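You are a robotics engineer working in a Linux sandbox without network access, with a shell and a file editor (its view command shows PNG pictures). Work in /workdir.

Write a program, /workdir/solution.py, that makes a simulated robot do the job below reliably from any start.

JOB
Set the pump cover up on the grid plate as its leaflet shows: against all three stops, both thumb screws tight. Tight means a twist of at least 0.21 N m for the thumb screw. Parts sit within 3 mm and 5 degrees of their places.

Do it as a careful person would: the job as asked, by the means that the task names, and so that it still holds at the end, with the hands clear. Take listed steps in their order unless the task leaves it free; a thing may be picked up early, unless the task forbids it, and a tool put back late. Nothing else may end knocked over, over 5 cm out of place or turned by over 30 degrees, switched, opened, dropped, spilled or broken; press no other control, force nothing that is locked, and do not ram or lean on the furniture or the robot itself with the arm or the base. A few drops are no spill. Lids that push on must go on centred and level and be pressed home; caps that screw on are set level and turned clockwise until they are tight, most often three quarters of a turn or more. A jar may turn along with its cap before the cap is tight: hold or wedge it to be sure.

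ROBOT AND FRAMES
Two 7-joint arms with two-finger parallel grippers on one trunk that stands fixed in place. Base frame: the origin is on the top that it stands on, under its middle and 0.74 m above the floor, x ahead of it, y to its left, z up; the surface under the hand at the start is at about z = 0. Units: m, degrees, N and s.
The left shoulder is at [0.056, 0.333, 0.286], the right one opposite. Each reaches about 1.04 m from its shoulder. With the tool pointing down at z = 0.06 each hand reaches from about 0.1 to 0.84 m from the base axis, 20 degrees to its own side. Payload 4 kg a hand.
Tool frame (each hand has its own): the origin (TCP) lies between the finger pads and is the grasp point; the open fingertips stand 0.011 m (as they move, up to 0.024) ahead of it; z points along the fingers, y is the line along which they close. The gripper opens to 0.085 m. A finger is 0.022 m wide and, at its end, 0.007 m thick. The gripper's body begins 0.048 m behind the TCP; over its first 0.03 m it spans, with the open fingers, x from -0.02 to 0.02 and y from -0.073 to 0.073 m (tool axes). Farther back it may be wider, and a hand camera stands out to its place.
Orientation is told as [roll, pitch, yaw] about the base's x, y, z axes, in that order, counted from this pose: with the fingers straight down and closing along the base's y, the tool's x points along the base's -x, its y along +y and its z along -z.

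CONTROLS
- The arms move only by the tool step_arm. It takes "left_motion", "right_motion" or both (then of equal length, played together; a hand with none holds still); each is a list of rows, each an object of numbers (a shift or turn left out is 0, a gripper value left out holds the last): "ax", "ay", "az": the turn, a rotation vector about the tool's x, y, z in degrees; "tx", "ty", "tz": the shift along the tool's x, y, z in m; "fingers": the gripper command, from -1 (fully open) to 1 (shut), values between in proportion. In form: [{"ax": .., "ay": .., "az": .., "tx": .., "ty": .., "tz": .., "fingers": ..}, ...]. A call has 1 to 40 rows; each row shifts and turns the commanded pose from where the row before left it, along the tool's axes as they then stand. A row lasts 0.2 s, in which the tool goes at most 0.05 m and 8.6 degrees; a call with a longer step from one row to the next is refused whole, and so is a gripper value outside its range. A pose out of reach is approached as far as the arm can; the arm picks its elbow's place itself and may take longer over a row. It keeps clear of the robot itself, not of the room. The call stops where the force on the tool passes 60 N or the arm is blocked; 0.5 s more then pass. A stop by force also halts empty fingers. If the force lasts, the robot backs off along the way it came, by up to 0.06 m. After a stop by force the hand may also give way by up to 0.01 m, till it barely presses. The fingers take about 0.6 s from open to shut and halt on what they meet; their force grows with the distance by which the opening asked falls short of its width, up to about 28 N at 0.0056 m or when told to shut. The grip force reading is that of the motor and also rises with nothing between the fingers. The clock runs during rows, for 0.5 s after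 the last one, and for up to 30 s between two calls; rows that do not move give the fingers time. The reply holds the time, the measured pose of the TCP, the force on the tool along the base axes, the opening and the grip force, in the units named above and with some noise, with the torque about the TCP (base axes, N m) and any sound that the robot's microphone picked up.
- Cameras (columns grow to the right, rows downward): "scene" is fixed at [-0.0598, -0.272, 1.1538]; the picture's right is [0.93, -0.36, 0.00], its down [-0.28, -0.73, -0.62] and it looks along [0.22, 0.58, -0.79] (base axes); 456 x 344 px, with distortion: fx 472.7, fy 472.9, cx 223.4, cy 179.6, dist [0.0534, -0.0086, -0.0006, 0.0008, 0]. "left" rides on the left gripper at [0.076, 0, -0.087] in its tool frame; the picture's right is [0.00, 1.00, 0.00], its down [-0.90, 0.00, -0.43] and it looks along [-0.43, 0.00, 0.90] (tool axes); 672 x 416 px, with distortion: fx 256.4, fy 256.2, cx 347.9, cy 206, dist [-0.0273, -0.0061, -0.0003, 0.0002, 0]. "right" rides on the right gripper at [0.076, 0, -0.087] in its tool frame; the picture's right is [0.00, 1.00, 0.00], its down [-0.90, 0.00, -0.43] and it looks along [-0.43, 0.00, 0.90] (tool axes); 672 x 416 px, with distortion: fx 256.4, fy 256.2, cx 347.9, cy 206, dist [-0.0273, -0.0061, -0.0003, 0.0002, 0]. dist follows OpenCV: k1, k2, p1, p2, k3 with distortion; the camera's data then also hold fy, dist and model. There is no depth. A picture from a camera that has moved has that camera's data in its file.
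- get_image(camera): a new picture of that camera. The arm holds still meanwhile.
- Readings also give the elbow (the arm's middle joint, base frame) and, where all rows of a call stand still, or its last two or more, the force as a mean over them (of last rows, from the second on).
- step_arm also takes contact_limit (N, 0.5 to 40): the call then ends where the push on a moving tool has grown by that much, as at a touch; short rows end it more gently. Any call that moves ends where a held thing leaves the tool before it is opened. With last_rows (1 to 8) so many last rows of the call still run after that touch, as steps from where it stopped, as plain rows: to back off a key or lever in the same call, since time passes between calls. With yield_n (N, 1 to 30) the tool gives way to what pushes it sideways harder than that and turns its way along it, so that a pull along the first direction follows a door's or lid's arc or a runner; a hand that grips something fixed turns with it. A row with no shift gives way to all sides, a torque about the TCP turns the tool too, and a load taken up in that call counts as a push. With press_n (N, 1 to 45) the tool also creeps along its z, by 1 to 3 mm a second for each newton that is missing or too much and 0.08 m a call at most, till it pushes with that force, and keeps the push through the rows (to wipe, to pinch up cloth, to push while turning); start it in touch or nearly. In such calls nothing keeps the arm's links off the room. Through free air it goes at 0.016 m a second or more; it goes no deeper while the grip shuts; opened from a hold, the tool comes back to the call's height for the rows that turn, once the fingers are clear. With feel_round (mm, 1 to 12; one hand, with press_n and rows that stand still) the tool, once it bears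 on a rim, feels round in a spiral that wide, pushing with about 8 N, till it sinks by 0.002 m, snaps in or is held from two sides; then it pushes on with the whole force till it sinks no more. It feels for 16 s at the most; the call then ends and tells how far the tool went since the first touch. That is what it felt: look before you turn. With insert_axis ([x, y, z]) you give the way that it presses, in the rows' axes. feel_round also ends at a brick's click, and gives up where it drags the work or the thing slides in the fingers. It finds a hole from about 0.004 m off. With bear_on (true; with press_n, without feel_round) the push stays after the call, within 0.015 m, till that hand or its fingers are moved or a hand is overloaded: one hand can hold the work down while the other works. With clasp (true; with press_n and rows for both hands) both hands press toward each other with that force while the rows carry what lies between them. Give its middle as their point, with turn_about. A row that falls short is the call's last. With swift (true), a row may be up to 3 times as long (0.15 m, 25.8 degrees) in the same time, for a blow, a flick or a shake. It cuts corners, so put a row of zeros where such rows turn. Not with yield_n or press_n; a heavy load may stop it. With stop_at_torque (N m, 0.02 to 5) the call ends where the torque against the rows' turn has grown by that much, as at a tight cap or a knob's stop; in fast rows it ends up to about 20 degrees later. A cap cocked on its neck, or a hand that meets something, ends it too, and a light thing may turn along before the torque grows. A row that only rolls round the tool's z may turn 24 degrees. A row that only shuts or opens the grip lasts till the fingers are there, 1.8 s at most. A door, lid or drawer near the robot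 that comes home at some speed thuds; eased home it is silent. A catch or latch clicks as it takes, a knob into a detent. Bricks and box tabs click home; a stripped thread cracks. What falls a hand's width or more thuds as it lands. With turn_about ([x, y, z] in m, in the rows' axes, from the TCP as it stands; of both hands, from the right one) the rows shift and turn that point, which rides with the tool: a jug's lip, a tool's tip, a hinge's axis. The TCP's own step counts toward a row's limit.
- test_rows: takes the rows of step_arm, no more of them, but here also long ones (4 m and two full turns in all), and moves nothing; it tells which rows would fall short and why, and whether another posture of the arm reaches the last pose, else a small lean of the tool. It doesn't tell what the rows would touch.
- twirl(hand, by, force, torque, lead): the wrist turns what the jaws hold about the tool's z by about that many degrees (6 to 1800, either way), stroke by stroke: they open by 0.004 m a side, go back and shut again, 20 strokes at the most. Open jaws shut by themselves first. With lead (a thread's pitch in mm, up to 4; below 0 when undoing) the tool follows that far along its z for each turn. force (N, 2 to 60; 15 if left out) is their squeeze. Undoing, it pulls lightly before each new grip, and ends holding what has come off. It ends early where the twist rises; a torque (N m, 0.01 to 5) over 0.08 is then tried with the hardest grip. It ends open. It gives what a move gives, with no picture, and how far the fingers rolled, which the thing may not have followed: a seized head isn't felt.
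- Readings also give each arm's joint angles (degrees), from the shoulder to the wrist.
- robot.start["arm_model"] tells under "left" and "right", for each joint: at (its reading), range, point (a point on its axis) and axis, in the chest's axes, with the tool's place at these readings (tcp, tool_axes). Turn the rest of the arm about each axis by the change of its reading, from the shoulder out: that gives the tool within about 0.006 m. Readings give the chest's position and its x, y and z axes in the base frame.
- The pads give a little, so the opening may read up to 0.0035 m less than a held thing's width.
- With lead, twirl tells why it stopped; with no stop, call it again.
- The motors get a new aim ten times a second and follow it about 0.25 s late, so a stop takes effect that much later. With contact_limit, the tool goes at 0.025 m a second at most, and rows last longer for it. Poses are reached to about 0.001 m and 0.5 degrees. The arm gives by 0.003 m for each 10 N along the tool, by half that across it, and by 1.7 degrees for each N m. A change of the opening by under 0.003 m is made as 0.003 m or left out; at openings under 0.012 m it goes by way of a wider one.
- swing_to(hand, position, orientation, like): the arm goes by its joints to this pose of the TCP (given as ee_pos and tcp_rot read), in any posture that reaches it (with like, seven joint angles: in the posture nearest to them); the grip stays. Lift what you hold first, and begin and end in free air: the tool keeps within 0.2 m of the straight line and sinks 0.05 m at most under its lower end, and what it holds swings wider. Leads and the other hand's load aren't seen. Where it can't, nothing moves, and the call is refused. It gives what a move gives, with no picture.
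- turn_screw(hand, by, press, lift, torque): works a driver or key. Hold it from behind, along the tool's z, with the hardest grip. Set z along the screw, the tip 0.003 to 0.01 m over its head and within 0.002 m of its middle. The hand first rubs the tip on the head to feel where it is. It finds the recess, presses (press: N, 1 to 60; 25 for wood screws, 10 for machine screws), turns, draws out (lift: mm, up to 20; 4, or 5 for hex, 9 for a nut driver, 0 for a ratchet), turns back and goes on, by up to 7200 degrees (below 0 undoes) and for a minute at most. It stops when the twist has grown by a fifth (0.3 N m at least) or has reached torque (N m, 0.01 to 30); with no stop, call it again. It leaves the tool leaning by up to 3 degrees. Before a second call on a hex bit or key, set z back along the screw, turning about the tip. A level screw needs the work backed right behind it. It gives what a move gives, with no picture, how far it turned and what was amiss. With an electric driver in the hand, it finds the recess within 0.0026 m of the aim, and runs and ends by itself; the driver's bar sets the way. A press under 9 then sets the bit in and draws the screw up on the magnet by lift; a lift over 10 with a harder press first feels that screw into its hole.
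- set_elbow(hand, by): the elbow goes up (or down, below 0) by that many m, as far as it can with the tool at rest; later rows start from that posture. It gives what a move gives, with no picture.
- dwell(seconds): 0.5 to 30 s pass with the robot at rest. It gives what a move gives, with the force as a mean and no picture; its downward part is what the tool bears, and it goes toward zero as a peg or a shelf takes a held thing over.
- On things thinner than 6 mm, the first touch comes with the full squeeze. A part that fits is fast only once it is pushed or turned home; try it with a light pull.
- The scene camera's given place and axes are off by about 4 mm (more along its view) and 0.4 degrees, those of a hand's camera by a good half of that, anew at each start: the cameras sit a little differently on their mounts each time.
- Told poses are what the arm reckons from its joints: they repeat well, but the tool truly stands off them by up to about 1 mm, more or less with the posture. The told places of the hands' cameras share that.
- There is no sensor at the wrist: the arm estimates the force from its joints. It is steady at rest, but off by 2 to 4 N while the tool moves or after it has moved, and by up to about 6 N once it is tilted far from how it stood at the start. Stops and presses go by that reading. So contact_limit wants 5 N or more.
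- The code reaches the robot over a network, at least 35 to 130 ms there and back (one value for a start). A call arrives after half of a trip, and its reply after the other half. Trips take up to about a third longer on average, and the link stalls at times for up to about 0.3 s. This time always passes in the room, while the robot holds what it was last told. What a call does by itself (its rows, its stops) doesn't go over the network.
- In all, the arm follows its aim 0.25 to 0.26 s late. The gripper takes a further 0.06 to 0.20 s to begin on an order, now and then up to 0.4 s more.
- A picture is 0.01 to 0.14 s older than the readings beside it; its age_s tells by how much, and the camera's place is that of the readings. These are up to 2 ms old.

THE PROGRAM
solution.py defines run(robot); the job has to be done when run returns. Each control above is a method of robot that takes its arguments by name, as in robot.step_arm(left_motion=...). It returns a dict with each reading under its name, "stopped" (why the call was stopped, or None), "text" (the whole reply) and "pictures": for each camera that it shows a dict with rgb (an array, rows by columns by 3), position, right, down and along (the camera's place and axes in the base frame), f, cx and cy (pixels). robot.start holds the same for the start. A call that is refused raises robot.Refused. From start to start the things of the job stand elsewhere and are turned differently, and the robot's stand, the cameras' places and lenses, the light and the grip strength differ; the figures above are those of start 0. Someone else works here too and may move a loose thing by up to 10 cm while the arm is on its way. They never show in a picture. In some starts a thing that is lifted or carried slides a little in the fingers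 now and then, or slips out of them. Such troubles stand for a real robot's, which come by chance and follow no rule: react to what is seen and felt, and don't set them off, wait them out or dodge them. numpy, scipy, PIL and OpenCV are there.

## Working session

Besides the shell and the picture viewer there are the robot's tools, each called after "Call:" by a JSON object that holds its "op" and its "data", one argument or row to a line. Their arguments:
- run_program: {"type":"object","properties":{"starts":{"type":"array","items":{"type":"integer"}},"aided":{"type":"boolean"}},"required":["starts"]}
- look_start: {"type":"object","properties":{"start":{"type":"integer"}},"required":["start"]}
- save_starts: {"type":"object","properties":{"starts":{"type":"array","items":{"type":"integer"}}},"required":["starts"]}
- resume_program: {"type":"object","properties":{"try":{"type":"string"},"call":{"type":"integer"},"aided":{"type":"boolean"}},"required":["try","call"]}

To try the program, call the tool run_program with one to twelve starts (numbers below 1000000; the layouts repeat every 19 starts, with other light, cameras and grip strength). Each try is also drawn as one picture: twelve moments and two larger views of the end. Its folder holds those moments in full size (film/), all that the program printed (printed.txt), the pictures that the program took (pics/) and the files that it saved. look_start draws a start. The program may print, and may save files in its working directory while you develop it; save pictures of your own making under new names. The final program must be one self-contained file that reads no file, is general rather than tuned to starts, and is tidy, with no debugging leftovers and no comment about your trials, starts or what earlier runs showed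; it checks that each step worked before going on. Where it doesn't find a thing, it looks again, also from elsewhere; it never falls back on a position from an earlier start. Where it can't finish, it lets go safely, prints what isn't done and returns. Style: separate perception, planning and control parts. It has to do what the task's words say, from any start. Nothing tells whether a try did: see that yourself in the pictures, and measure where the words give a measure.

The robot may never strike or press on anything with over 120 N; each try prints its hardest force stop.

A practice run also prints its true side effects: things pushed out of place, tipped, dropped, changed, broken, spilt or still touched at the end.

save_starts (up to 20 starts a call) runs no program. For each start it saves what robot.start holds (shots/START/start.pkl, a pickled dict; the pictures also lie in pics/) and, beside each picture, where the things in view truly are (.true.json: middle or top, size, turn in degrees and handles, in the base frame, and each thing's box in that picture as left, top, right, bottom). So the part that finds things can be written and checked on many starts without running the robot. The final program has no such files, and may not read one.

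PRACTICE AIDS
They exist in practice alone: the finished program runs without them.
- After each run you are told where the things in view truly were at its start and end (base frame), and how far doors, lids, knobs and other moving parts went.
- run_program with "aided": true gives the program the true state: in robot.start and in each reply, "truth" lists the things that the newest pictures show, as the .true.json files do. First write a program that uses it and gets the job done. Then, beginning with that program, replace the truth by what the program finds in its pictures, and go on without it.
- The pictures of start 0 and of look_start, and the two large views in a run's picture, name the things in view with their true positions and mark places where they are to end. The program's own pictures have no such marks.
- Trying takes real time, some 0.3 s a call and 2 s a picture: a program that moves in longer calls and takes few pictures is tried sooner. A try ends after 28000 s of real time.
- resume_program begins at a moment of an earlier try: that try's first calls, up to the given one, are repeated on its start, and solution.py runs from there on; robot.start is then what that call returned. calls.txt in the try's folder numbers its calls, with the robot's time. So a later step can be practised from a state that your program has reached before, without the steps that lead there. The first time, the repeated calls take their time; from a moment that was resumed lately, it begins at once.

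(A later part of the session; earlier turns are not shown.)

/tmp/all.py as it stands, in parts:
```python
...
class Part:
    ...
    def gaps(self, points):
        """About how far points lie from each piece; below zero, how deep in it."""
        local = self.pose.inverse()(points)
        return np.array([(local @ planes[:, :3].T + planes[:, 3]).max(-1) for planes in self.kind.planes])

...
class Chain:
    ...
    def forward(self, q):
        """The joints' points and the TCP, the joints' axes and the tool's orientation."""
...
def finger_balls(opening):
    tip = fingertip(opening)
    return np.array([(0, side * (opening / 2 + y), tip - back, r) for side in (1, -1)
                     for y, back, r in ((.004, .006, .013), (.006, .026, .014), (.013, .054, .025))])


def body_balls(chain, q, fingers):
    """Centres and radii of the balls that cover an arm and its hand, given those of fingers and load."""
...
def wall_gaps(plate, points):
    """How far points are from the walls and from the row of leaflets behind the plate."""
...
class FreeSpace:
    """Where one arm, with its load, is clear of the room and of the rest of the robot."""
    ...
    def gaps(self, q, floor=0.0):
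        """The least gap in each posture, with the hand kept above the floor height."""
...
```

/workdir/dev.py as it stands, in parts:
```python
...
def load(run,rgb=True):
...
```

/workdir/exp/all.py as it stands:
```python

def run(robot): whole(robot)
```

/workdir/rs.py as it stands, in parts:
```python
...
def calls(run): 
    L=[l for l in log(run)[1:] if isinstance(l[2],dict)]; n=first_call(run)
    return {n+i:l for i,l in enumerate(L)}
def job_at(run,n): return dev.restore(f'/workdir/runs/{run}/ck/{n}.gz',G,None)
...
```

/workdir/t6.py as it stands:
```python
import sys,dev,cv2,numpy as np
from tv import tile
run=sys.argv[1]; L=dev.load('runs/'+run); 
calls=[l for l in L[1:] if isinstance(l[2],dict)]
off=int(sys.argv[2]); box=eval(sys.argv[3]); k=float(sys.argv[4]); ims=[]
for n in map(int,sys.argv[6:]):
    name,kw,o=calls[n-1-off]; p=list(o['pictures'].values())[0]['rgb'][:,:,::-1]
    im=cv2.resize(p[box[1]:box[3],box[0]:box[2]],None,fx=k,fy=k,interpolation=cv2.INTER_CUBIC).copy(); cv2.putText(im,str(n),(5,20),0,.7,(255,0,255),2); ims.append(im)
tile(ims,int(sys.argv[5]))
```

View /workdir/runs/012_start3/film.png

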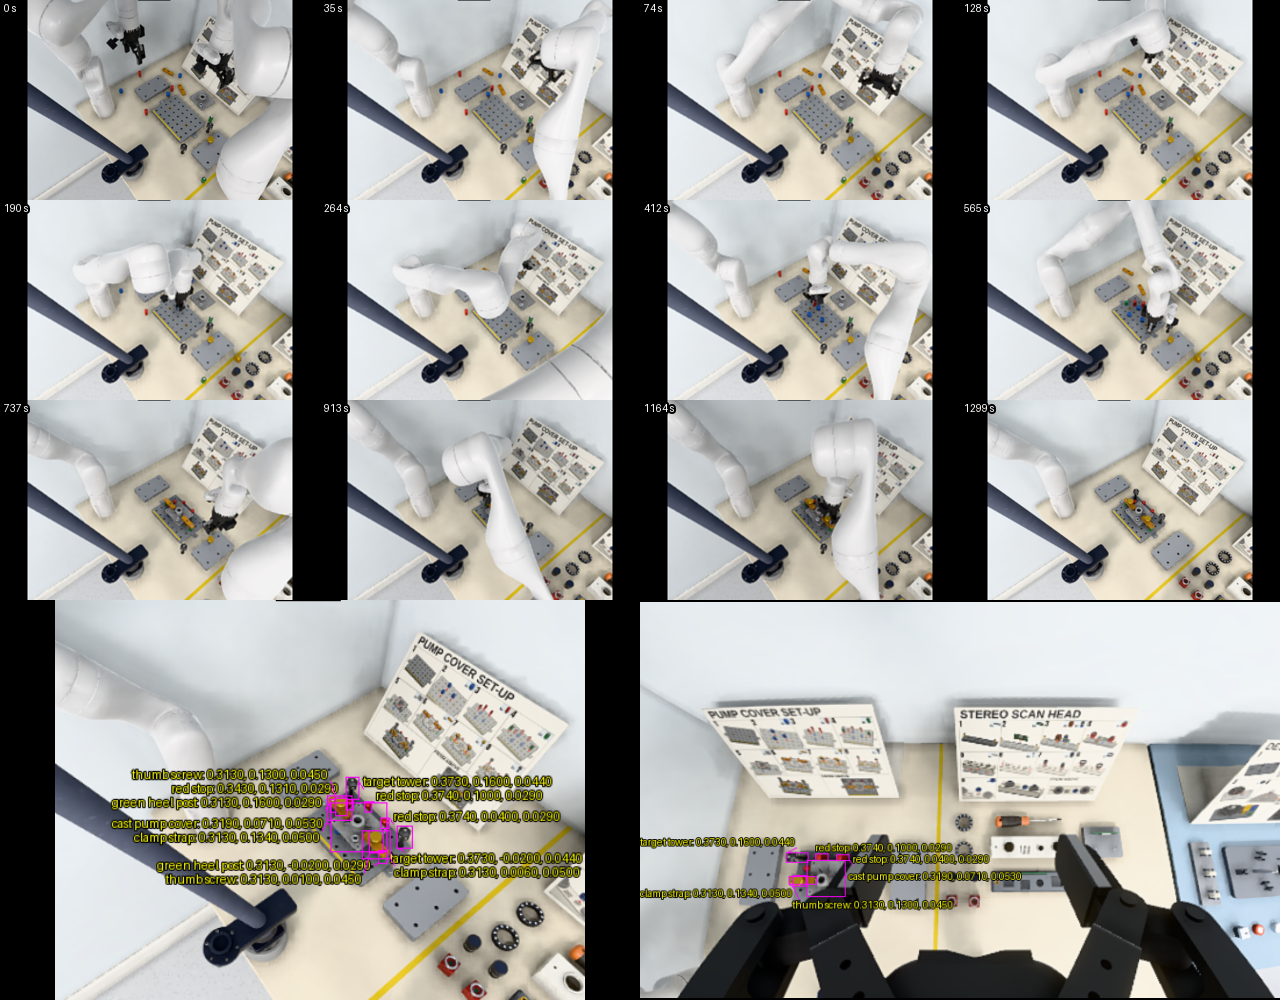

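```bash
cd /workdir && awk '/#18[0-9] /,/#196 /' runs/012_start3/trace.txt | cut -c1-200 | head -30; cat > /tmp/a.py <<'E'
from rs import *
run='012_start3'
C=calls(run)
job=job_at(run,191)
L,R=job.rig.arms
for n in range(184,195):
    name,kw,o=C[n]
    if name!='get_image':
        q=np.radians(o['right_joint angles']); P=R.chain.forward(q)[0]
        sp=FreeSpace(R.chain,job.rig.plate,L.chain,np.radians(o['left_joint angles']),finger_balls(.03))
        c,r=body_balls(R.chain,q[None],sp.fingers)
        print(n,name,o['right_joint angles'],'elbow',P[3].round(3),'wrist',P[5].round(3),'gap',sp.gaps(q[None]),(wall_gaps(job.rig.plate,c)-r)[0,:14].round(3))
print(R.chain.links, R.chain.base, R.chain.limits*57.3)
for n,(name,kw,o) in C.items():
    if 'left_elbow' in o and o['left_elbow'][1]>0.357 and name=='swing_to' and kw['hand']=='left': print(n,o['left_elbow'],o['left_joint angles'],np.round(kw['like']))
E
python /tmp/a.py 2>&1 | cut -c1-300; grep -n "^39[012]\b" runs/012_start3/calls.txt | cut -c1-400
```

```text
  #180 step_ r t358 1 [0.0, 0.0, 0.0] [1.0]  -> [129.2, -140.1, 28.4] [-0.1, -29.9, -179.3] F[-1.0, -0.0, 1.0] o19.6
  #181 img right
[in_hand 0.0s] d[-0.5, 0.3, -0.1] r[0.0, 0.0, 0.1] like 0.30 agree 0.55
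  #182 step_ r t359 4 [-15.0, 0.0, -26.0]   -> [130.0, -140.5, 59.1] [-0.1, -29.8, -179.3] F[0.0, 1.0, -2.0] o19.6
  #183 step_ r t360 3 [-42.8, 0.0, -75.9]   -> [130.2, -140.2, 146.0] [-0.1, -29.8, -179.4] F[-1.0, 0.0, -1.0] o19.6
  #184 swing r t371     -> [329.4, 35.5, 157.1] [0.2, 59.8, -15.2] F[-3.0, 1.0, 2.0] o19.6
  #185 step_ r t372 3 [-71.2, -0.1, 41.0]   -> [330.0, 35.8, 75.2] [0.0, 60.3, -15.0] F[-2.0, 1.0, 2.0] o19.6
  #186 img right
[in_hand 0.1s] d[0.0, -0.2, 0.1] r[0.0, 0.0, 0.0] like 0.80 agree 0.87
  #187 step_ r t373 1 [-10.5, 0.6, 5.6]   -> [330.1, 35.7, 62.9] [0.1, 60.1, -15.0] F[-3.0, 1.0, 1.0] o19.6
  #188 step_ r t377 16 [-19.9, -0.0, 11.5]  {'contact_limit': 7.0} -> [330.5, 35.6, 42.7] [0.0, 60.0, -14.9] F[0.0, -0.0, 5.0] o19.6
  #189 step_ r t378 1 [0.0, 0.0, 0.0] [0.28]  -> [330.1, 35.7, 41.2] [0.0, 60.0, -14.9] F[-1.0, 1.0, 2.0] o30.4
  #190 step_ r t380 6 [0.0, 0.0, -80.0]   -> [397.6, 17.3, 81.5] [0.2, 59.9, -14.9] F[-3.0, 2.0, 0.0] o30.4
  #191 img right
[release 0.1s] ended d[0.1, 0.4, -0.1] r[-0.1, 0.0, 0.3]
== CK 191 stop at hole (-2, 1)
[towards 1.7s] r stop (-0.106,-0.110) T0 -> (-2, 1) w16 lean 0/0 gap 8.0/8.0 cost 1.5
  #192 step_ r t383 2 [47.4, 0.1, -27.9]   -> [396.7, 17.0, 135.7] [0.0, 59.8, -15.1] F[-1.0, 1.0, -1.0] o30.4
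  #193 swing r t386     -> [318.2, 156.0, 159.4] [36.9, 13.2, 51.9] F[-1.0, -1.0, 0.0] o30.4
  #194 img right
  #195 step_ r t387 1 [0.0, 0.0, 0.0] [0.25]  -> [318.4, 155.7, 159.2] [36.9, 13.3, 51.8] F[-1.0, -1.0, 0.0] o30.4
  #196 swing r t388     -> [251.8, 169.9, 155.6] [17.9, 5.3, 63.3] F[1.0, 1.0, -1.0] o30.4
184 swing_to [6.3, 70.6, -54.5, 69.0, -1.0, 88.7, 116.2] elbow [ 0.453 -0.295  0.43 ] wrist [ 0.587 -0.036  0.312] gap [0.0746] [0.487 0.454 0.42  0.377 0.334 0.277 0.203 0.183 0.164 0.14  0.109 0.075 0.102 0.127]
185 step_arm [7.6, 78.3, -51.7, 67.5, 2.8, 85.0, 120.6] elbow [ 0.468 -0.283  0.376] wrist [ 0.589 -0.033  0.229] gap [0.0272] [0.486 0.447 0.406 0.356 0.306 0.251 0.188 0.164 0.135 0.1   0.063 0.027 0.055 0.081]
187 step_arm [7.7, 79.4, -51.2, 67.3, 3.3, 84.2, 121.2] elbow [ 0.47  -0.282  0.368] wrist [ 0.589 -0.034  0.217] gap [0.0206] [0.486 0.446 0.404 0.353 0.302 0.246 0.186 0.158 0.129 0.094 0.056 0.021 0.048 0.074]
188 step_arm [8.1, 81.3, -50.5, 66.5, 4.2, 83.5, 122.3] elbow [ 0.472 -0.279  0.354] wrist [ 0.589 -0.034  0.197] gap [0.0098] [0.486 0.445 0.401 0.348 0.296 0.238 0.179 0.149 0.119 0.083 0.046 0.01  0.037 0.063]
189 step_arm [8.1, 81.4, -50.5, 66.5, 4.2, 83.4, 122.3] elbow [ 0.472 -0.279  0.353] wrist [ 0.589 -0.034  0.196] gap [0.0094] [0.486 0.445 0.401 0.348 0.296 0.238 0.178 0.148 0.118 0.083 0.045 0.009 0.037 0.063]
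190 step_arm [8.4, 81.0, -50.6, 51.8, 4.0, 97.9, 123.0] elbow [ 0.471 -0.277  0.356] wrist [ 0.656 -0.053  0.237] gap [-0.0244] [ 0.486  0.445  0.402  0.349  0.297  0.24   0.18   0.142  0.105  0.061  0.017 -0.024  0.003  0.028]
192 step_arm [7.8, 76.2, -52.1, 52.8, 1.7, 100.4, 119.9] elbow [ 0.465 -0.282  0.391] wrist [ 0.655 -0.053  0.292] gap [0.0064] [0.486 0.449 0.41  0.361 0.314 0.26  0.191 0.16  0.128 0.09  0.047 0.006 0.034 0.059]
193 swing_to [16.7, 74.1, -79.9, 65.5, 32.9, 80.9, 151.1] elbow [ 0.449 -0.224  0.407] wrist [0.499 0.086 0.401] gap [0.1576] [0.486 0.452 0.416 0.371 0.327 0.278 0.207 0.206 0.205 0.2   0.185 0.172 0.206 0.213]
[[ 0.     -0.0054  0.1283]
 [-0.     -0.0064  0.2104]
 [ 0.      0.0064  0.2104]
 [-0.      0.0064  0.2084]
 [ 0.      0.0002  0.1059]
 [-0.      0.0002  0.1674]
 [-0.     -0.      0.1421]] [ 0.0598 -0.33    0.1573] [[-175.0129  175.0129]
 [-126.0093  126.0093]
 [-175.0129  175.0129]
 [   2.0001  145.0107]
 [-175.0129  175.0129]
 [-117.0086  117.0086]
 [-175.0129  175.0129]]
390 [-0.1229, 0.3672, 0.6631] [9.7, -26.1, -6.5, 108.2, -155.1, -25.2, -18.1] [   8.  -26.   -7.  108. -157.  -25.  -17.]
391 [-0.1738, 0.367, 0.634] [7.7, -34.2, -2.0, 108.2, -155.3, -20.6, -22.9] [   7.  -36.    1.  109. -161.  -19.  -18.]
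392 [-0.1862, 0.3739, 0.6241] [8.9, -36.4, 1.8, 108.7, -157.2, -19.0, -20.7] [   7.  -36.    1.  109. -161.  -19.  -18.]
575 [-0.0459, 0.3679, 0.691] [16.9, -15.5, 1.3, 116.6, 20.5, 31.8, -83.8] [ 15. -15.  -0. 117.  20.  31. -83.]
576 [-0.1189, 0.375, 0.664] [12.4, -26.0, 1.7, 112.6, 19.9, 25.3, -80.3] [ 12. -26.   1. 113.  20.  25. -81.]
577 [-0.186, 0.3714, 0.624] [8.3, -36.4, 1.9, 108.5, 20.6, 19.0, -78.2] [  7. -36.   1. 109.  19.  19. -78.]
390:390 724.7 s swing_to
391:391 726.9 s swing_to
392:392 728.9 s swing_to
```

```bash
cd /workdir && grep -v '^  #' runs/012_start2/trace.txt | cut -c1-330 | head -50; echo ======; grep -v '^  #' runs/012_start6/trace.txt | cut -c1-200 | tail -42
```

```text
[calibrate 0.6s] left ([0.312, 0.4201, 0.016], -89.92) mount d[-2.5, 0.2, 0.0] r[-0.1, -0.1, 0.1]
[calibrate 0.3s] right ([0.3124, 0.4193, 0.0158], -89.73) mount d[0.6, -0.6, -2.4] r[0.0, 0.2, -0.1]
[take_stock 11.6s] 19 views, 2 holders; rest [-335, -13, 9] T0; rest [-321, 50, 8] T0; stop [-169, -144, -6] T90; stop [-346, 103, 17] T0; stop [-161, 117, 17] T0;  post [-16, -129, 12] T0;  post [213, -151, 11] T0; cover [8, 152, -8] T0; strap [175, 183, -9] T0; strap [-254, 163, -10] T0; screw [127, -25, -1] T95; screw [270, -
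== CK 44 rest at hole (-1, 1)
[towards 1.6s] l rest (-0.321,0.050) T0 -> (-1, 1) w20 lean -15/-15 gap 8.0/8.0 cost 2.7
[identify 0.1s] 0.93 T0 d[0.4, 0.7, -2.1] r[-0.0, -0.0, -11.0]
[sighted 1.2s] l rest (-0.322,0.050) T0 -> (-1, 1) w20 lean -15/-15 gap 8.0/8.0 cost 2.6
[in_hand 0.0s] d[-0.8, 0.2, -0.2] r[0.0, 0.0, -0.0] like 0.94 agree 0.99
[in_hand 0.0s] d[0.1, 0.0, 0.5] r[-0.0, 0.0, 0.0] like 0.69 agree 0.84
[release 0.1s] ended d[-0.1, 0.7, -0.2] r[-0.4, -0.2, 0.0]
== CK 68 rest at hole (-1, -1)
[towards 0.7s] l rest (-0.335,-0.013) T0 -> (-1, -1) w20 lean -15/-15 gap 8.0/8.0 cost 3.3
[identify 0.1s] 0.77 T0 d[0.6, -0.2, -1.1] r[-0.0, -0.0, 7.1]
[sighted 1.3s] l rest (-0.335,-0.012) T0 -> (-1, -1) w20 lean -15/-15 gap 8.0/8.0 cost 3.2
[in_hand 0.0s] d[-0.1, 0.2, 0.3] r[-0.0, -0.0, 0.0] like 0.89 agree 1.00
[in_hand 0.1s] d[0.0, 0.1, 0.1] r[-0.0, 0.0, 0.0] like 0.96 agree 0.96
[release 0.1s] ended d[0.6, 0.3, 0.0] r[0.3, 0.1, -0.0]
== CK 92 rest at hole (1, 0)
[towards 0.0s] NONE
[take_stock 10.2s] 12 views, 2 holders; stop [-169, -144, -7] T90; stop [-346, 104, 16] T0; stop [-161, 117, 17] T0;  post [-16, -129, 12] T0;  post [211, -152, 12] T0; cover [7, 155, -7] T0; strap [175, 184, -10] T0; strap [-253, 163, -9] T0; screw [126, -25, 0] T103; screw [270, -22, 51] T0; tower [148, 93, 45] T0; tower [96, 
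== CK 123 rest at hole (1, 0)
[towards 0.0s] NONE
[take_stock 14.3s] 12 views, 2 holders; stop [-169, -144, -7] T90; stop [-346, 103, 17] T0; stop [-161, 117, 18] T0;  post [-16, -129, 12] T0;  post [212, -152, 11] T0; cover [8, 152, -8] T0; strap [175, 184, -10] T0; strap [-253, 163, -8] T0; screw [270, -21, 49] T0; tower [148, 93, 44] T0; tower [96, 170, 44] T0 missing ['rest
== CK 160 rest at hole (1, 0)
[towards 0.0s] NONE
[take_stock 11.2s] 12 views, 2 holders; stop [-169, -144, -7] T90; stop [-346, 104, 17] T0; stop [-161, 117, 17] T0;  post [-16, -129, 12] T0;  post [211, -152, 12] T0; cover [9, 152, -8] T0; strap [-253, 163, -10] T0; strap [175, 183, -9] T0; screw [270, -21, 49] T0; tower [96, 169, 44] T0; tower [148, 93, 45] T0 missing ['rest
== CK 188 rest at hole (1, 0)
[towards 0.0s] NONE
[take_stock 9.0s] 12 views, 2 holders; stop [-169, -144, -7] T90; stop [-161, 117, 17] T0; stop [-346, 103, 17] T0;  post [-16, -129, 12] T0;  post [211, -152, 12] T0; cover [8, 152, -8] T0; strap [176, 184, -10] T0; strap [-254, 163, -9] T0; screw [127, -25, 0] T101; screw [272, -21, 48] T0; tower [96, 170, 45] T0; tower [149, 
== CK 216 rest at hole (1, 0)
PRINT Not finished: no way was found to bring the rest at hole (1, 0) into place.
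PRINT Not done: the rest at hole (1, 0) is not in place.
PRINT Not done: the stop at hole (-2, 1) is not in place.
PRINT Not done: the stop at hole (-1, 2) is not in place.
PRINT Not done: the stop at hole (1, 2) is not in place.
PRINT Not done: the heel post at hole (-3, 0) is not in place.
PRINT Not done: the heel post at hole (3, 0) is not in place.
PRINT Not done: the cover at hole (0, 0) is not in place.
PRINT Not done: the strap at hole (-2, 0) is not in place.
PRINT Not done: the strap at hole (2, 0) is not in place.
PRINT Not done: the thumb screw at hole (-2, 0) is not in place.
PRINT Not done: the thumb screw at hole (2, 0) is not in place.
PRINT Not done: the tower at hole (-3, 2) is not in place.
PRINT Not done: the tower at hole (3, 2) is not in place.
PRINT Not done: the thumb screw at hole (-2, 0) is not tight.
PRINT Not done: the thumb screw at hole (2, 0) is not tight.
======
[identify 0.2s] 1.07 T90 d[-0.5, -0.3, -0.1] r[-128.1, 74.4, 0.1]
[sighted 1.2s] l stop (-0.210,-0.179) T90 -> bench w16 lean 0/0 gap 8.0/8.0 cost 2.6
[in_hand 0.0s] d[-0.3, 0.2, -0.1] r[-0.0, -0.1, -0.2] like 0.97 agree 0.95
[in_hand 0.0s] d[-0.0, -0.1, -0.4] r[0.0, -0.0, 0.0] like 0.96 agree 0.97
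[release 0.1s] ended d[-0.2, 0.6, -0.2] r[-0.0, -0.0, -0.3]
== CK 248 stop at hole (1, 2)
[towards 0.8s] l stop (-0.211,-0.180) T90 -> (1, 2) w16 lean 30/-60 gap 8.0/6.5 cost 6.2
[identify 0.3s] 1.06 T90 d[0.5, -0.3, -0.1] r[148.2, -86.1, 0.0]
[sighted 2.1s] l stop (-0.210,-0.180) T90 -> (1, 2) w16 lean 30/-60 gap 8.0/6.5 cost 6.0
[in_hand 0.0s] d[-0.3, 0.2, -0.1] r[0.0, 0.0, -0.2] like 0.98 agree 0.93
PRINT Setback: the left arm was stopped: stopped (left hand): the held thing left the tool; the commanded pose is now the measured one.
[search_near 0.1s]  post [190, 135, -6] T90;  post [117, 102, -6] T90; cover [56, 163, -8] T0; strap [249, 166, -10] T0; strap [-40, 137, -10] T0; screw [144, 3, -2] T80; screw [250, 23, 49] T0; tower
[take_stock 7.4s] 13 views, 2 holders; stop [395, -47, 3] T180;  post [116, 102, -7] T90;  post [189, 135, -7] T90; cover [56, 164, -8] T0; strap [-40, 137, -10] T0; strap [249, 167, -11] T0; screw [1
== CK 308 stop at hole (1, 2)
[towards 7.3s] r stop (0.395,-0.047) T180 -> bench w16 lean -30/60 gap 3.2/8.0 cost 9.0
[identify 0.1s] 0.31 T180 d[1.3, -3.8, 1.8] r[0.0, 0.0, 3.3]
[search_near 0.9s]  post [116, 102, -7] T90;  post [189, 135, -7] T90; cover [56, 164, -8] T0; strap [-40, 137, -10] T0; strap [249, 167, -11] T0; screw [143, 3, -2] T80; screw [249, 22, 48] T0; tower
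[take_stock 7.4s] 12 views, 2 holders;  post [117, 103, -7] T90;  post [190, 136, -8] T90; cover [57, 164, -8] T0; strap [-40, 138, -11] T0; strap [249, 167, -9] T0; screw [143, 5, -1] T80; screw [250
[sighted 14.4s] NONE
== CK 351 stop at hole (1, 2)
[towards 0.0s] NONE
[take_stock 7.7s] 11 views, 2 holders;  post [117, 102, -6] T90;  post [190, 135, -7] T90; cover [56, 164, -9] T0; strap [-40, 138, -10] T0; strap [248, 166, -9] T0; screw [143, 3, -1] T80; screw [250
== CK 379 stop at hole (1, 2)
[towards 0.0s] NONE
[take_stock 7.8s] 11 views, 2 holders;  post [117, 103, -6] T90;  post [190, 135, -7] T90; cover [56, 164, -9] T0; strap [-40, 138, -11] T0; strap [249, 167, -9] T0; screw [144, 4, -1] T80; screw [250
== CK 406 stop at hole (1, 2)
[towards 0.0s] NONE
[take_stock 8.4s] 11 views, 2 holders;  post [117, 103, -7] T90;  post [190, 136, -7] T90; cover [57, 164, -8] T0; strap [-40, 138, -11] T0; strap [249, 167, -9] T0; screw [144, 4, -2] T80; screw [250
== CK 432 stop at hole (1, 2)
PRINT Not finished: no way was found to bring the stop at hole (1, 2) into place.
PRINT Not done: the stop at hole (1, 2) is not in place.
PRINT Not done: the heel post at hole (-3, 0) is not in place.
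PRINT Not done: the heel post at hole (3, 0) is not in place.
PRINT Not done: the cover at hole (0, 0) is not in place.
PRINT Not done: the strap at hole (-2, 0) is not in place.
PRINT Not done: the strap at hole (2, 0) is not in place.
PRINT Not done: the thumb screw at hole (-2, 0) is not in place.
PRINT Not done: the thumb screw at hole (2, 0) is not in place.
PRINT Not done: the tower at hole (-3, 2) is not in place.
PRINT Not done: the tower at hole (3, 2) is not in place.
PRINT Not done: the thumb screw at hole (-2, 0) is not tight.
PRINT Not done: the thumb screw at hole (2, 0) is not tight.
```

```bash
cd /workdir && grep -v '^  #' runs/012_start1/trace.txt | cut -c1-200 | grep -B5 -A4 PRINT | head -90
```

```text
[release 0.1s] ended d[0.1, 0.1, -0.2] r[0.5, -0.4, 0.1]
== CK 72 rest at hole (-1, -1)
[towards 1.0s] r rest (-0.316,-0.028) T0 -> (-1, -1) w20 lean -15/-15 gap 8.0/8.0 cost 2.4
[identify 0.1s] 0.92 T0 d[0.1, 0.9, -0.8] r[-0.0, 0.0, -24.2]
[sighted 0.8s] r rest (-0.317,-0.028) T0 -> (-1, -1) w20 lean -15/-15 gap 8.0/8.0 cost 2.4
PRINT Setback: the rest is not in the fingers as it should be.
[search_near 0.3s] rest [-162, -36, -4] T180; stop [-126, 90, 16] T0; stop [-148, -190, 17] T0; stop [-51, -117, 17] T0;  post [155, -82, 11] T0;  post [75, 117, 13] T0; cover [0, 159, -7] T0; strap [
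== CK 93 rest at hole (-1, -1)
[towards 8.6s] r rest (-0.319,0.046) T90 -> bench w20 lean -15/0 gap 8.0/8.0 cost 6.4
[identify 0.3s] 0.82 T90 d[0.1, 0.0, 0.1] r[-2.7, -0.1, -1.2]
--
== CK 391 thumb screw at hole (-2, 0)
[towards 1.9s] r thumb screw (0.143,-0.049) T80 -> (-2, 0) w28 lean -24/60 gap 2.0/8.0 cost 7.7
[identify 0.3s] 1.26 T80 d[-0.5, -0.0, 0.2] r[5.5, 0.5, 0.7]
[sighted 1.8s] r thumb screw (0.143,-0.049) T80 -> (-2, 0) w28 lean -24/60 gap 2.0/8.0 cost 7.4
[in_hand 0.0s] d[-0.2, -0.1, 0.2] r[-0.0, 0.1, -0.0] like 0.87 agree 0.70
PRINT Setback: the right arm was stopped: stopped (right hand): the held thing left the tool; the commanded pose is now the measured one.
[search_near 0.3s] screw [284, 20, -2] T80; tower [164, 119, 43] T0; tower [266, -150, 44] T0; screw [-73, -49, 17] T180 missing []
[inspect 2.2s] rest[-0.1,0.1,-0.2]0.6 rest[0.1,0.6,-0.2]0.4 rest[-0.4,0.2,-0.1]0.3 stop[-0.9,0.4,-0.2]2.0 stop[-0.6,0.7,-0.4]0.5 stop[0.0,0.8,-0.2]0.5 post[-0.3,0.6,0.1]0.4 post[-0.8,0.3,0.2]0.4 cover
== CK 420 thumb screw at hole (-2, 0)
[towards 4.7s] l thumb screw (0.284,0.020) T80 -> bench w8 lean 5/5 gap 3.0/8.0 cost 5.6
[identify 0.2s] 1.09 T80 d[0.2, 0.5, -0.1] r[1.6, 0.4, 0.2]
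[sighted 1.1s] l thumb screw (0.284,0.020) T80 -> bench w8 lean 5/5 gap 2.5/8.0 cost 4.4
[in_hand 0.0s] NONE
PRINT Setback: the thumb screw is not in the fingers as it should be.
[search_near 0.3s] tower [164, 119, 43] T0; tower [266, -150, 44] T0; screw [-73, -49, 17] T180; screw [284, 20, -1] T80 missing []
== CK 448 thumb screw at hole (-2, 0)
[towards 2.8s] r thumb screw (-0.073,-0.049) T180 -> bench w8 lean -60/40 gap 8.0/8.0 cost 6.6
[identify 0.2s] 0.77 T180 d[0.4, 0.1, -2.2] r[0.0, -0.0, 37.8]
[sighted 2.2s] r thumb screw (-0.073,-0.049) T180 -> bench w8 lean -60/40 gap 8.0/8.0 cost 5.6
PRINT Setback: the thumb screw is not in the fingers as it should be.
[search_near 0.3s] tower [164, 119, 43] T0; tower [266, -150, 44] T0; screw [284, 20, -1] T80; screw [-72, -48, 16] T80 missing []
[inspect 2.7s] rest[-0.1,0.1,-0.2]0.6 rest[0.1,0.6,-0.2]0.4 rest[-0.4,0.2,-0.1]0.3 stop[-1.1,-0.1,-0.1]1.7 stop[-0.5,0.6,-0.2]0.5 stop[0.2,0.7,-0.2]0.9 post[-0.3,0.6,0.1]0.4 post[-0.3,0.2,0.1]0.3 cove
== CK 476 thumb screw at hole (-2, 0)
[towards 1.1s] r thumb screw (-0.072,-0.048) T80 -> (-2, 0) w28 lean -20/60 gap 8.0/8.0 cost 4.3
--
[release 0.1s] ended d[0.3, -0.3, 0.1] r[-0.1, -0.3, 0.5]
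== CK 759 None
[still_there 0.1s] thumb screw d[-0.3, 0.4, 0.3] r[-0.3, 0.0, 0.2] like 0.55 agree 0.68
[search_near 0.1s]  missing []
[inspect 2.9s] rest[-0.1,0.1,-0.2]0.6 rest[0.1,0.6,-0.2]0.4 rest[-0.4,0.2,-0.1]0.3 stop[-1.1,0.6,0.3]1.4 stop[-0.6,1.1,0.5]2.2 stop[-0.3,0.4,0.3]0.6 post[-0.4,1.3,0.6]0.6 post[-0.5,0.1,0.4]0.1 cover[-
PRINT The pump cover is set up.
```

```bash
cd /workdir && cat > /tmp/a.py <<'E'
import json,glob,numpy as np
PC={0:(.314,.472),2:(.31,.42),6:(.31,.42),7:(.312,.37),12:(.312,.37),9:(.264,.422),11:(.26,.118),13:(.214,.07),18:(.214,.07)}
for s in range(19):
    T={}
    for f in glob.glob(f'shots/{s}/pics/*.true.json'):
        for t in json.load(open(f))['things']:
            T[(t['name'],tuple(np.round(t['centre'][:2],2)))]=t
    x0,y0=PC.get(s,(.312,.07))
    out=[]
    for t in T.values():
        u,v=-(t['centre'][1]-y0),t['centre'][0]-x0
        if v>0.19 or u<-0.33 or v<-0.2 or u>0.29: out.append(f"{t['name'][-6:]} {u:.2f},{v:.2f} T{t['tilt']}")
    print(s,len(T),'; '.join(out))
E
python /tmp/a.py; head -c 1500 shots/2/pics/000_scene.true.json; grep -n "rest" runs/012_start2/printed.txt | head
```

```text
0 16 l post 0.30,0.12 T0; p ring 0.38,0.16 T0
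1 16  screw 0.29,-0.00 T80; eaflet -0.00,0.33 T0
2 16 e rest -0.34,-0.01 T0; e rest -0.27,0.27 T0; d stop -0.35,0.10 T0; p ring 0.38,0.17 T0
3 16  screw 0.31,0.09 T80
4 16 l post 0.17,-0.20 T0
5 16 e rest -0.34,0.02 T0; d stop -0.07,-0.20 T0;  tower 0.33,0.09 T0; l post 0.32,-0.15 T0
6 16 e rest -0.34,0.03 T0; d stop -0.20,-0.21 T0; a lens 0.40,0.01 T0; a lens 0.34,0.01 T0
7 16 l post 0.30,-0.05 T0; a lens 0.34,0.01 T0
8 16 e rest -0.04,-0.21 T0; e rest -0.13,-0.21 T0;  screw 0.29,0.01 T80; eaflet -0.00,0.34 T0
9 16  screw 0.29,-0.00 T80; p ring 0.38,0.08 T0
10 16 e rest -0.16,-0.24 T0;  strap 0.08,-0.21 T0;  screw 0.29,-0.05 T62
11 16 
12 16 e rest -0.33,0.15 T0;  tower 0.09,0.19 T0; l post 0.24,0.19 T0; a lens 0.34,0.01 T0; a lens 0.41,0.01 T0; p ring 0.38,0.08 T0
13 16 e rest -0.15,-0.22 T0; eaflet 0.01,0.33 T0
14 16 d stop -0.14,-0.24 T0; l post 0.29,-0.12 T0;  tower 0.23,-0.25 T84;  screw 0.29,0.02 T80
15 16 d stop -0.34,-0.11 T0
16 16 d stop -0.12,-0.22 T0
17 16 d stop -0.12,0.20 T0
18 16 l post 0.17,0.21 T0;  strap -0.34,0.16 T0; eaflet -0.00,0.33 T0
{"time_s": 0.0, "things": [{"name": "blue rest", "centre": [0.299, 0.755, 0.017], "size": [0.02, 0.02, 0.033], "yaw": 143.0, "tilt": 0, "foot_top_z": [0.0, 0.033], "box": [153, 140, 160, 150]}, {"name": "blue rest", "centre": [0.578, 0.691, 0.017], "size": [0.02, 0.02, 0.033], "yaw": -109.0, "tilt": 0, "foot_top_z": [0.0, 0.033], "box": [236, 120, 242, 130]}, {"name": "blue rest", "centre": [0.361, 0.741, 0.017], "size": [0.02, 0.02, 0.033], "yaw": 50.0, "tilt": 0, "foot_top_z": [0.0, 0.033], "box": [172, 136, 179, 145]}, {"name": "red stop", "centre": [0.169, 0.594, 0.008], "size": [0.016, 0.016, 0.051], "yaw": 167.0, "tilt": 90, "foot_top_z": [-0.003, 0.019]}, {"name": "red stop", "centre": [0.415, 0.766, 0.026], "size":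 [0.016, 0.016, 0.051], "yaw": -36.0, "tilt": 0, "foot_top_z": [0.0, 0.051], "box": [183, 122, 189, 135]}, {"name": "red stop", "centre": [0.429, 0.581, 0.026], "size": [0.016, 0.016, 0.051], "yaw": 152.0, "tilt": 0, "foot_top_z": [0.0, 0.051], "box": [216, 154, 221, 166]}, {"name": "cast pump cover", "centre": [0.467, 0.413, 0.017], "size": [0.103, 0.094, 0.034], "yaw": -84.0, "tilt": 0, "foot_top_z": [0.0, 0.034], "box": [237, 177, 279, 213]}, {"name": "green heel post", "centre": [0.162, 0.207, 0.026], "size": [0.018, 0.018, 0.052], "yaw": -40.0, "tilt": 0, "foot_top_z": [0.0, 0.052], "box": [203, 287, 211, 299]}, {"name": "target tower", "centre": [0.407, 0.271, 0.041], "size": [0.03, 0.026, 0.081], "yaw": -175.0, "tilt": 0, "foot_top_z": [0.0, 0.081], "1:Not finished: no way was found to bring the rest at hole (1, 0) into place.
2:Not done: the rest at hole (1, 0) is not in place.
```

```bash
cd /workdir && awk '/== CK 420 /,/== CK 476 /' runs/012_start1/trace.txt | cut -c1-200 | grep -v "swing\|search_near\|inspect" 
```

```text
== CK 420 thumb screw at hole (-2, 0)
[towards 4.7s] l thumb screw (0.284,0.020) T80 -> bench w8 lean 5/5 gap 3.0/8.0 cost 5.6
  #423 img left
  #426 img left
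  #427 step_ l t764 1 [0.0, 0.0, 0.0] [0.68]  -> [340.5, -127.6, 147.6] [-33.1, -6.6, 3.5] F[-2.0, 0.0, -2.0] o13.5
  #430 step_ l t773 2 [-3.1, 0.0, 36.0]   -> [307.2, -220.3, 107.0] [0.3, 5.0, 13.6] F[-1.0, 1.0, 0.0] o13.5
  #431 img left
[identify 0.2s] 1.09 T80 d[0.2, 0.5, -0.1] r[1.6, 0.4, 0.2]
[sighted 1.1s] l thumb screw (0.284,0.020) T80 -> bench w8 lean 5/5 gap 2.5/8.0 cost 4.4
  #432 step_ l t774 1 [0.0, 0.0, 0.0] [0.7]  -> [307.7, -220.5, 107.8] [0.2, 5.0, 13.6] F[-1.0, 1.0, -0.0] o13.5
  #433 step_ l t775 1 [-2.3, 0.5, -0.4]   -> [309.9, -219.0, 108.0] [0.1, 5.0, 13.6] F[-3.0, 1.0, -1.0] o13.5
  #434 step_ l t781 27 [-0.0, 0.0, 80.0]  {'contact_limit': 7.0} -> [302.7, -220.2, 27.9] [0.2, 5.0, 13.6] F[-1.0, 1.0, -1.0] o13.5
  #435 step_ l t782 1 [0.0, 0.0, 0.0] [1.0]  -> [302.7, -220.4, 28.4] [0.2, 5.0, 13.5] F[-1.0, 0.0, -1.0] o7.6
  #436 img left
[in_hand 0.0s] NONE
  #437 step_ l t783 1 [0.0, 0.0, 0.0] [0.7]  -> [302.7, -220.4, 28.3] [0.2, 5.0, 13.6] F[-1.0, 1.0, -1.0] o12.9
  #438 step_ l t785 6 [0.0, 0.0, -80.0]   -> [309.5, -218.5, 108.7] [0.1, 5.0, 13.6] F[-2.0, 1.0, -4.0] o12.9
PRINT Setback: the thumb screw is not in the fingers as it should be.
  #439 step_ l t787 2 [3.0, 0.4, -35.9]   -> [309.8, -218.2, 144.0] [0.1, 5.0, 13.5] F[-2.0, 2.0, -2.0] o12.9
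  #441 img left
  #442 step_ l t789 1 [0.4, -0.6, -4.7]   -> [349.3, -200.0, 144.6] [-3.3, 7.5, 15.0] F[-3.0, -0.0, -3.0] o12.9
  #445 img left
  #448 img left
== CK 448 thumb screw at hole (-2, 0)
[towards 2.8s] r thumb screw (-0.073,-0.049) T180 -> bench w8 lean -60/40 gap 8.0/8.0 cost 6.6
  #451 img right
  #453 img right
  #454 step_ r t811 1 [0.0, 0.0, 0.0] [0.44]  -> [301.9, 122.6, 129.7] [-3.2, 1.9, -36.0] F[-1.0, -1.0, 0.0] o24.1
  #455 step_ r t812 1 [0.2, -0.9, -15.5]   -> [301.9, 122.2, 145.9] [-3.1, 1.9, -36.0] F[-0.0, -2.0, -1.0] o24.1
  #458 step_ r t817 2 [37.4, 0.0, 21.6]   -> [175.1, 143.9, 114.2] [-0.4, -60.3, 0.4] F[4.0, -3.0, -2.0] o24.1
  #459 img right
[identify 0.2s] 0.77 T180 d[0.4, 0.1, -2.2] r[0.0, -0.0, 37.8]
[sighted 2.2s] r thumb screw (-0.073,-0.049) T180 -> bench w8 lean -60/40 gap 8.0/8.0 cost 5.6
  #460 step_ r t819 1 [0.0, 0.0, 0.0] [0.44]  -> [175.2, 143.8, 114.5] [-0.4, -60.1, 0.4] F[4.0, -3.0, -2.0] o24.1
  #461 step_ r t820 1 [-0.0, 0.1, 0.4]   -> [175.2, 143.8, 114.5] [-0.4, -60.1, 0.4] F[4.0, -3.0, -2.0] o24.1
  #462 step_ r t826 28 [0.0, 0.0, 80.0]  {'contact_limit': 7.0} -> [245.0, 144.0, 74.0] [-0.4, -60.2, 0.4] F[3.0, -1.0, -2.0] o24.1
  #463 step_ r t827 1 [0.0, 0.0, 0.0] [1.0]  -> [244.8, 144.1, 74.0] [-0.4, -60.1, 0.4] F[3.0, -1.0, -2.0] o0.0
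  #464 img right
  #465 step_ r t828 1 [0.0, 0.0, 0.0] [0.44]  -> [244.9, 144.0, 73.9] [-0.4, -60.1, 0.4] F[3.0, -1.0, -2.0] o24.1
  #466 step_ r t830 6 [0.0, 0.0, -80.0]   -> [175.7, 144.3, 114.2] [-0.3, -60.1, 0.4] F[4.0, -2.0, -2.0] o24.1
PRINT Setback: the thumb screw is not in the fingers as it should be.
  #467 step_ r t831 1 [0.0, 0.0, 0.0] [-1.0]  -> [175.4, 143.6, 114.0] [-0.4, -60.1, 0.4] F[4.0, -2.0, -3.0] o85.1
  #468 step_ r t833 2 [-38.3, -0.1, -21.8]   -> [175.6, 143.5, 158.2] [-0.4, -60.1, 0.4] F[3.0, -2.0, -3.0] o85.1
  #470 img right
  #472 img right
  #474 img right
  #476 img right
== CK 476 thumb screw at hole (-2, 0)
```

```bash
cd /workdir && python t6.py 012_start1 0 "(170,60,520,330)" 0.9 4 431 436 459 464; cat > /tmp/a.py <<'E'
from rs import *
run='012_start1'
C=calls(run)
for n in (431,436,437,448,451,459,461,462,463,464,466,470):
    name,kw,o=C[n]
    print(n,name,[(t['centre'],t.get('tilt')) for t in o.get('truth',[]) if 'screw' in t['name']] )
E
python /tmp/a.py
```

```text
431 get_image [([0.286, 0.142, 0.047], 128), ([0.308, -0.22, 0.01], 80)]
436 get_image [([0.286, 0.142, 0.047], 128), ([0.308, -0.22, 0.01], 80)]
437 step_arm [([0.286, 0.142, 0.047], 128), ([0.308, -0.22, 0.01], 80)]
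448 get_image [([0.286, 0.142, 0.047], 128), ([0.308, -0.22, 0.01], 80)]
451 get_image [([0.286, 0.142, 0.047], 128), ([0.308, -0.22, 0.01], 80)]
459 get_image [([0.286, 0.142, 0.047], 128), ([0.308, -0.22, 0.01], 80)]
461 step_arm [([0.286, 0.142, 0.047], 128), ([0.308, -0.22, 0.01], 80)]
462 step_arm [([0.286, 0.142, 0.047], 128), ([0.308, -0.22, 0.01], 80)]
463 step_arm [([0.286, 0.142, 0.047], 128), ([0.308, -0.22, 0.01], 80)]
464 get_image [([0.286, 0.142, 0.047], 128), ([0.308, -0.22, 0.01], 80)]
466 step_arm [([0.286, 0.142, 0.047], 128), ([0.308, -0.22, 0.01], 80)]
470 get_image [([0.286, 0.142, 0.047], 128), ([0.308, -0.22, 0.01], 80)]
```

View /workdir/v/a.png

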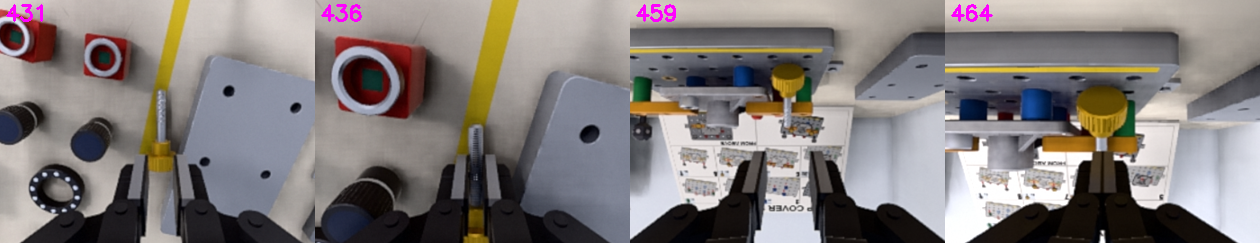

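```bash
cd /workdir && awk '/== CK 248 /,/== CK 308 /' runs/012_start6/trace.txt | cut -c1-200 | grep -B8 -A8 PRINT; for s in 1 2 3 6; do stat -c '%y' runs/012_start$s/solution.py runs/012_start$s/trace.txt; done; grep -v '^  #' runs/012_start6/trace.txt | cut -c1-150 | grep -v "in_hand\|identify\|sighted" | head -36
```

```text
  #264 step_ l t509 1 [0.0, 0.0, 0.0] [1.0]  -> [117.6, 639.0, 27.7] [-0.1, 29.8, 150.1] F[0.0, 0.0, 1.0] o15.7
  #265 img left
[in_hand 0.0s] d[-0.3, 0.2, -0.1] r[0.0, 0.0, -0.2] like 0.98 agree 0.93
  #266 step_ l t510 4 [15.0, 0.0, -26.0]   -> [117.7, 639.4, 58.0] [-0.1, 29.8, 150.0] F[0.0, -1.0, -1.0] o15.7
  #267 step_ l t512 3 [44.7, -0.4, -77.5]   -> [117.3, 638.8, 147.4] [-0.1, 29.8, 150.0] F[1.0, 0.0, -0.0] o15.7
  #268 swing l t515     -> [362.2, 693.2, 157.1] [-26.6, 14.8, 111.2] F[-1.0, 0.0, -0.0] o15.7
  #269 swing l t520     -> [613.7, 718.5, 207.1] [-47.3, -28.8, 123.5] F[0.0, -0.0, -2.0] o15.7
  #270 swing l t522     -> [605.6, 717.2, 213.0] [-44.7, -32.6, 126.9] F[0.0, -1.0, -2.0] o0.0 STOP stopped (left hand): the held thing left the tool; the commanded pose is now the measured one
PRINT Setback: the left arm was stopped: stopped (left hand): the held thing left the tool; the commanded pose is now the measured one.
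  #271 step_ l t523 1 [0.0, 0.0, 0.0] [0.25]  -> [605.2, 717.5, 213.1] [-44.7, -32.6, 127.0] F[0.0, -1.0, -2.0] o32.0
  #272 step_ l t525 6 [0.0, 0.0, -80.0]   -> [578.9, 658.4, 261.0] [-44.7, -32.6, 126.9] F[1.0, 1.0, -2.0] o32.0
  #273 swing l t528     -> [528.5, 674.2, 157.4] [-29.9, 3.6, 142.7] F[0.0, -0.0, -2.0] o32.0
  #274 img left
  #275 swing l t532     -> [558.2, 686.4, 148.9] [1.5, 10.7, -144.3] F[-1.0, 1.0, -0.0] o32.0
  #276 img left
  #277 swing l t535     -> [570.8, 659.3, 145.5] [20.0, -6.8, -68.5] F[0.0, -0.0, 0.0] o32.0
  #278 swing l t538     -> [569.0, 696.5, 146.6] [5.0, -32.2, 13.5] F[-0.0, -1.0, -2.0] o32.0
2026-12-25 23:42:03.165661836 +0000
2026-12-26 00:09:01.001333282 +0000
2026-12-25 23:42:04.211281420 +0000
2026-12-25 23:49:54.138723148 +0000
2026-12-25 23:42:03.589656893 +0000
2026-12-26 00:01:59.834690558 +0000
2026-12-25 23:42:03.089381982 +0000
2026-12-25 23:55:53.258707021 +0000
[calibrate 0.6s] left ([0.3126, 0.4198, 0.0157], -90.0) mount d[2.3, -0.3, -3.1] r[0.0, -0.1, -0.1]
[calibrate 0.3s] right ([0.3129, 0.4199, 0.0158], -89.96) mount d[-0.8, -0.2, 0.1] r[-0.1, -0.2, 0.1]
[take_stock 10.9s] 20 views, 2 holders; rest [-238, 159, 7] T0; rest [-338, 30, 7] T0; rest [-81, 133, -6] T180; stop [-137, 139, -8] T90; stop [-201,
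== CK 46 rest at hole (-1, 1)
[towards 1.7s] l rest (-0.238,0.159) T0 -> (-1, 1) w20 lean -0/0 gap 8.0/8.0 cost 1.7
[release 0.1s] ended d[-0.0, -0.0, -0.2] r[0.1, -0.2, -0.1]
== CK 69 rest at hole (-1, -1)
[towards 1.0s] l rest (-0.338,0.030) T0 -> (-1, -1) w20 lean -15/-15 gap 8.0/8.0 cost 3.4
[release 0.1s] ended d[0.7, 0.5, 0.1] r[-0.0, -0.1, 0.1]
== CK 94 rest at hole (1, 0)
[towards 4.6s] l rest (-0.081,0.133) T180 -> bench w20 lean -30/60 gap 8.0/8.0 cost 9.1
[release 0.1s] ended d[1.5, -0.3, 0.3] r[-0.2, -0.1, -0.2]
== CK 120 rest at hole (1, 0)
[towards 0.6s] l rest (-0.080,-0.179) T90 -> (1, 0) w20 lean 45/-45 gap 8.0/8.0 cost 6.6
[release 0.1s] ended d[0.4, -0.5, -0.4] r[-0.1, -0.0, -0.1]
== CK 146 stop at hole (-2, 1)
[towards 1.7s] l stop (-0.201,-0.212) T0 -> (-2, 1) w16 lean 0/0 gap 8.0/8.0 cost 2.0
[release 0.1s] ended d[0.3, -0.1, -0.1] r[-0.3, -0.0, -0.2]
== CK 169 stop at hole (-1, 2)
[towards 1.2s] l stop (-0.255,-0.141) T0 -> (-1, 2) w16 lean -0/0 gap 8.0/8.0 cost 1.6
[release 0.1s] ended d[0.3, -0.3, -0.2] r[-0.3, 0.2, -0.3]
== CK 191 stop at hole (1, 2)
[towards 18.5s] l stop (-0.137,0.139) T90 -> bench w16 lean -0/0 gap 8.0/8.0 cost 4.3
[release 0.1s] ended d[1.1, -0.4, -0.4] r[-0.1, -0.2, 0.2]
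== CK 215 stop at hole (1, 2)
[towards 0.6s] l stop (-0.210,-0.179) T90 -> (1, 2) w16 lean -30/60 gap 8.0/8.0 cost 5.3
== CK 225 stop at hole (1, 2)
[towards 6.8s] l stop (-0.210,-0.179) T90 -> bench w16 lean -0/0 gap 8.0/8.0 cost 5.0
[release 0.1s] ended d[-0.2, 0.6, -0.2] r[-0.0, -0.0, -0.3]
== CK 248 stop at hole (1, 2)
[towards 0.8s] l stop (-0.211,-0.180) T90 -> (1, 2) w16 lean 30/-60 gap 8.0/6.5 cost 6.2
PRINT Setback: the left arm was stopped: stopped (left hand): the held thing left the tool; the commanded pose is now the measured one.
[search_near 0.1s]  post [190, 135, -6] T90;  post [117, 102, -6] T90; cover [56, 163, -8] T0; strap [249, 166, -10] T0; strap [-40, 137, -10] T0; scr
[take_stock 7.4s] 13 views, 2 holders; stop [395, -47, 3] T180;  post [116, 102, -7] T90;  post [189, 135, -7] T90; cover [56, 164, -8] T0; strap [-40
== CK 308 stop at hole (1, 2)
[towards 7.3s] r stop (0.395,-0.047) T180 -> bench w16 lean -30/60 gap 3.2/8.0 cost 9.0
```

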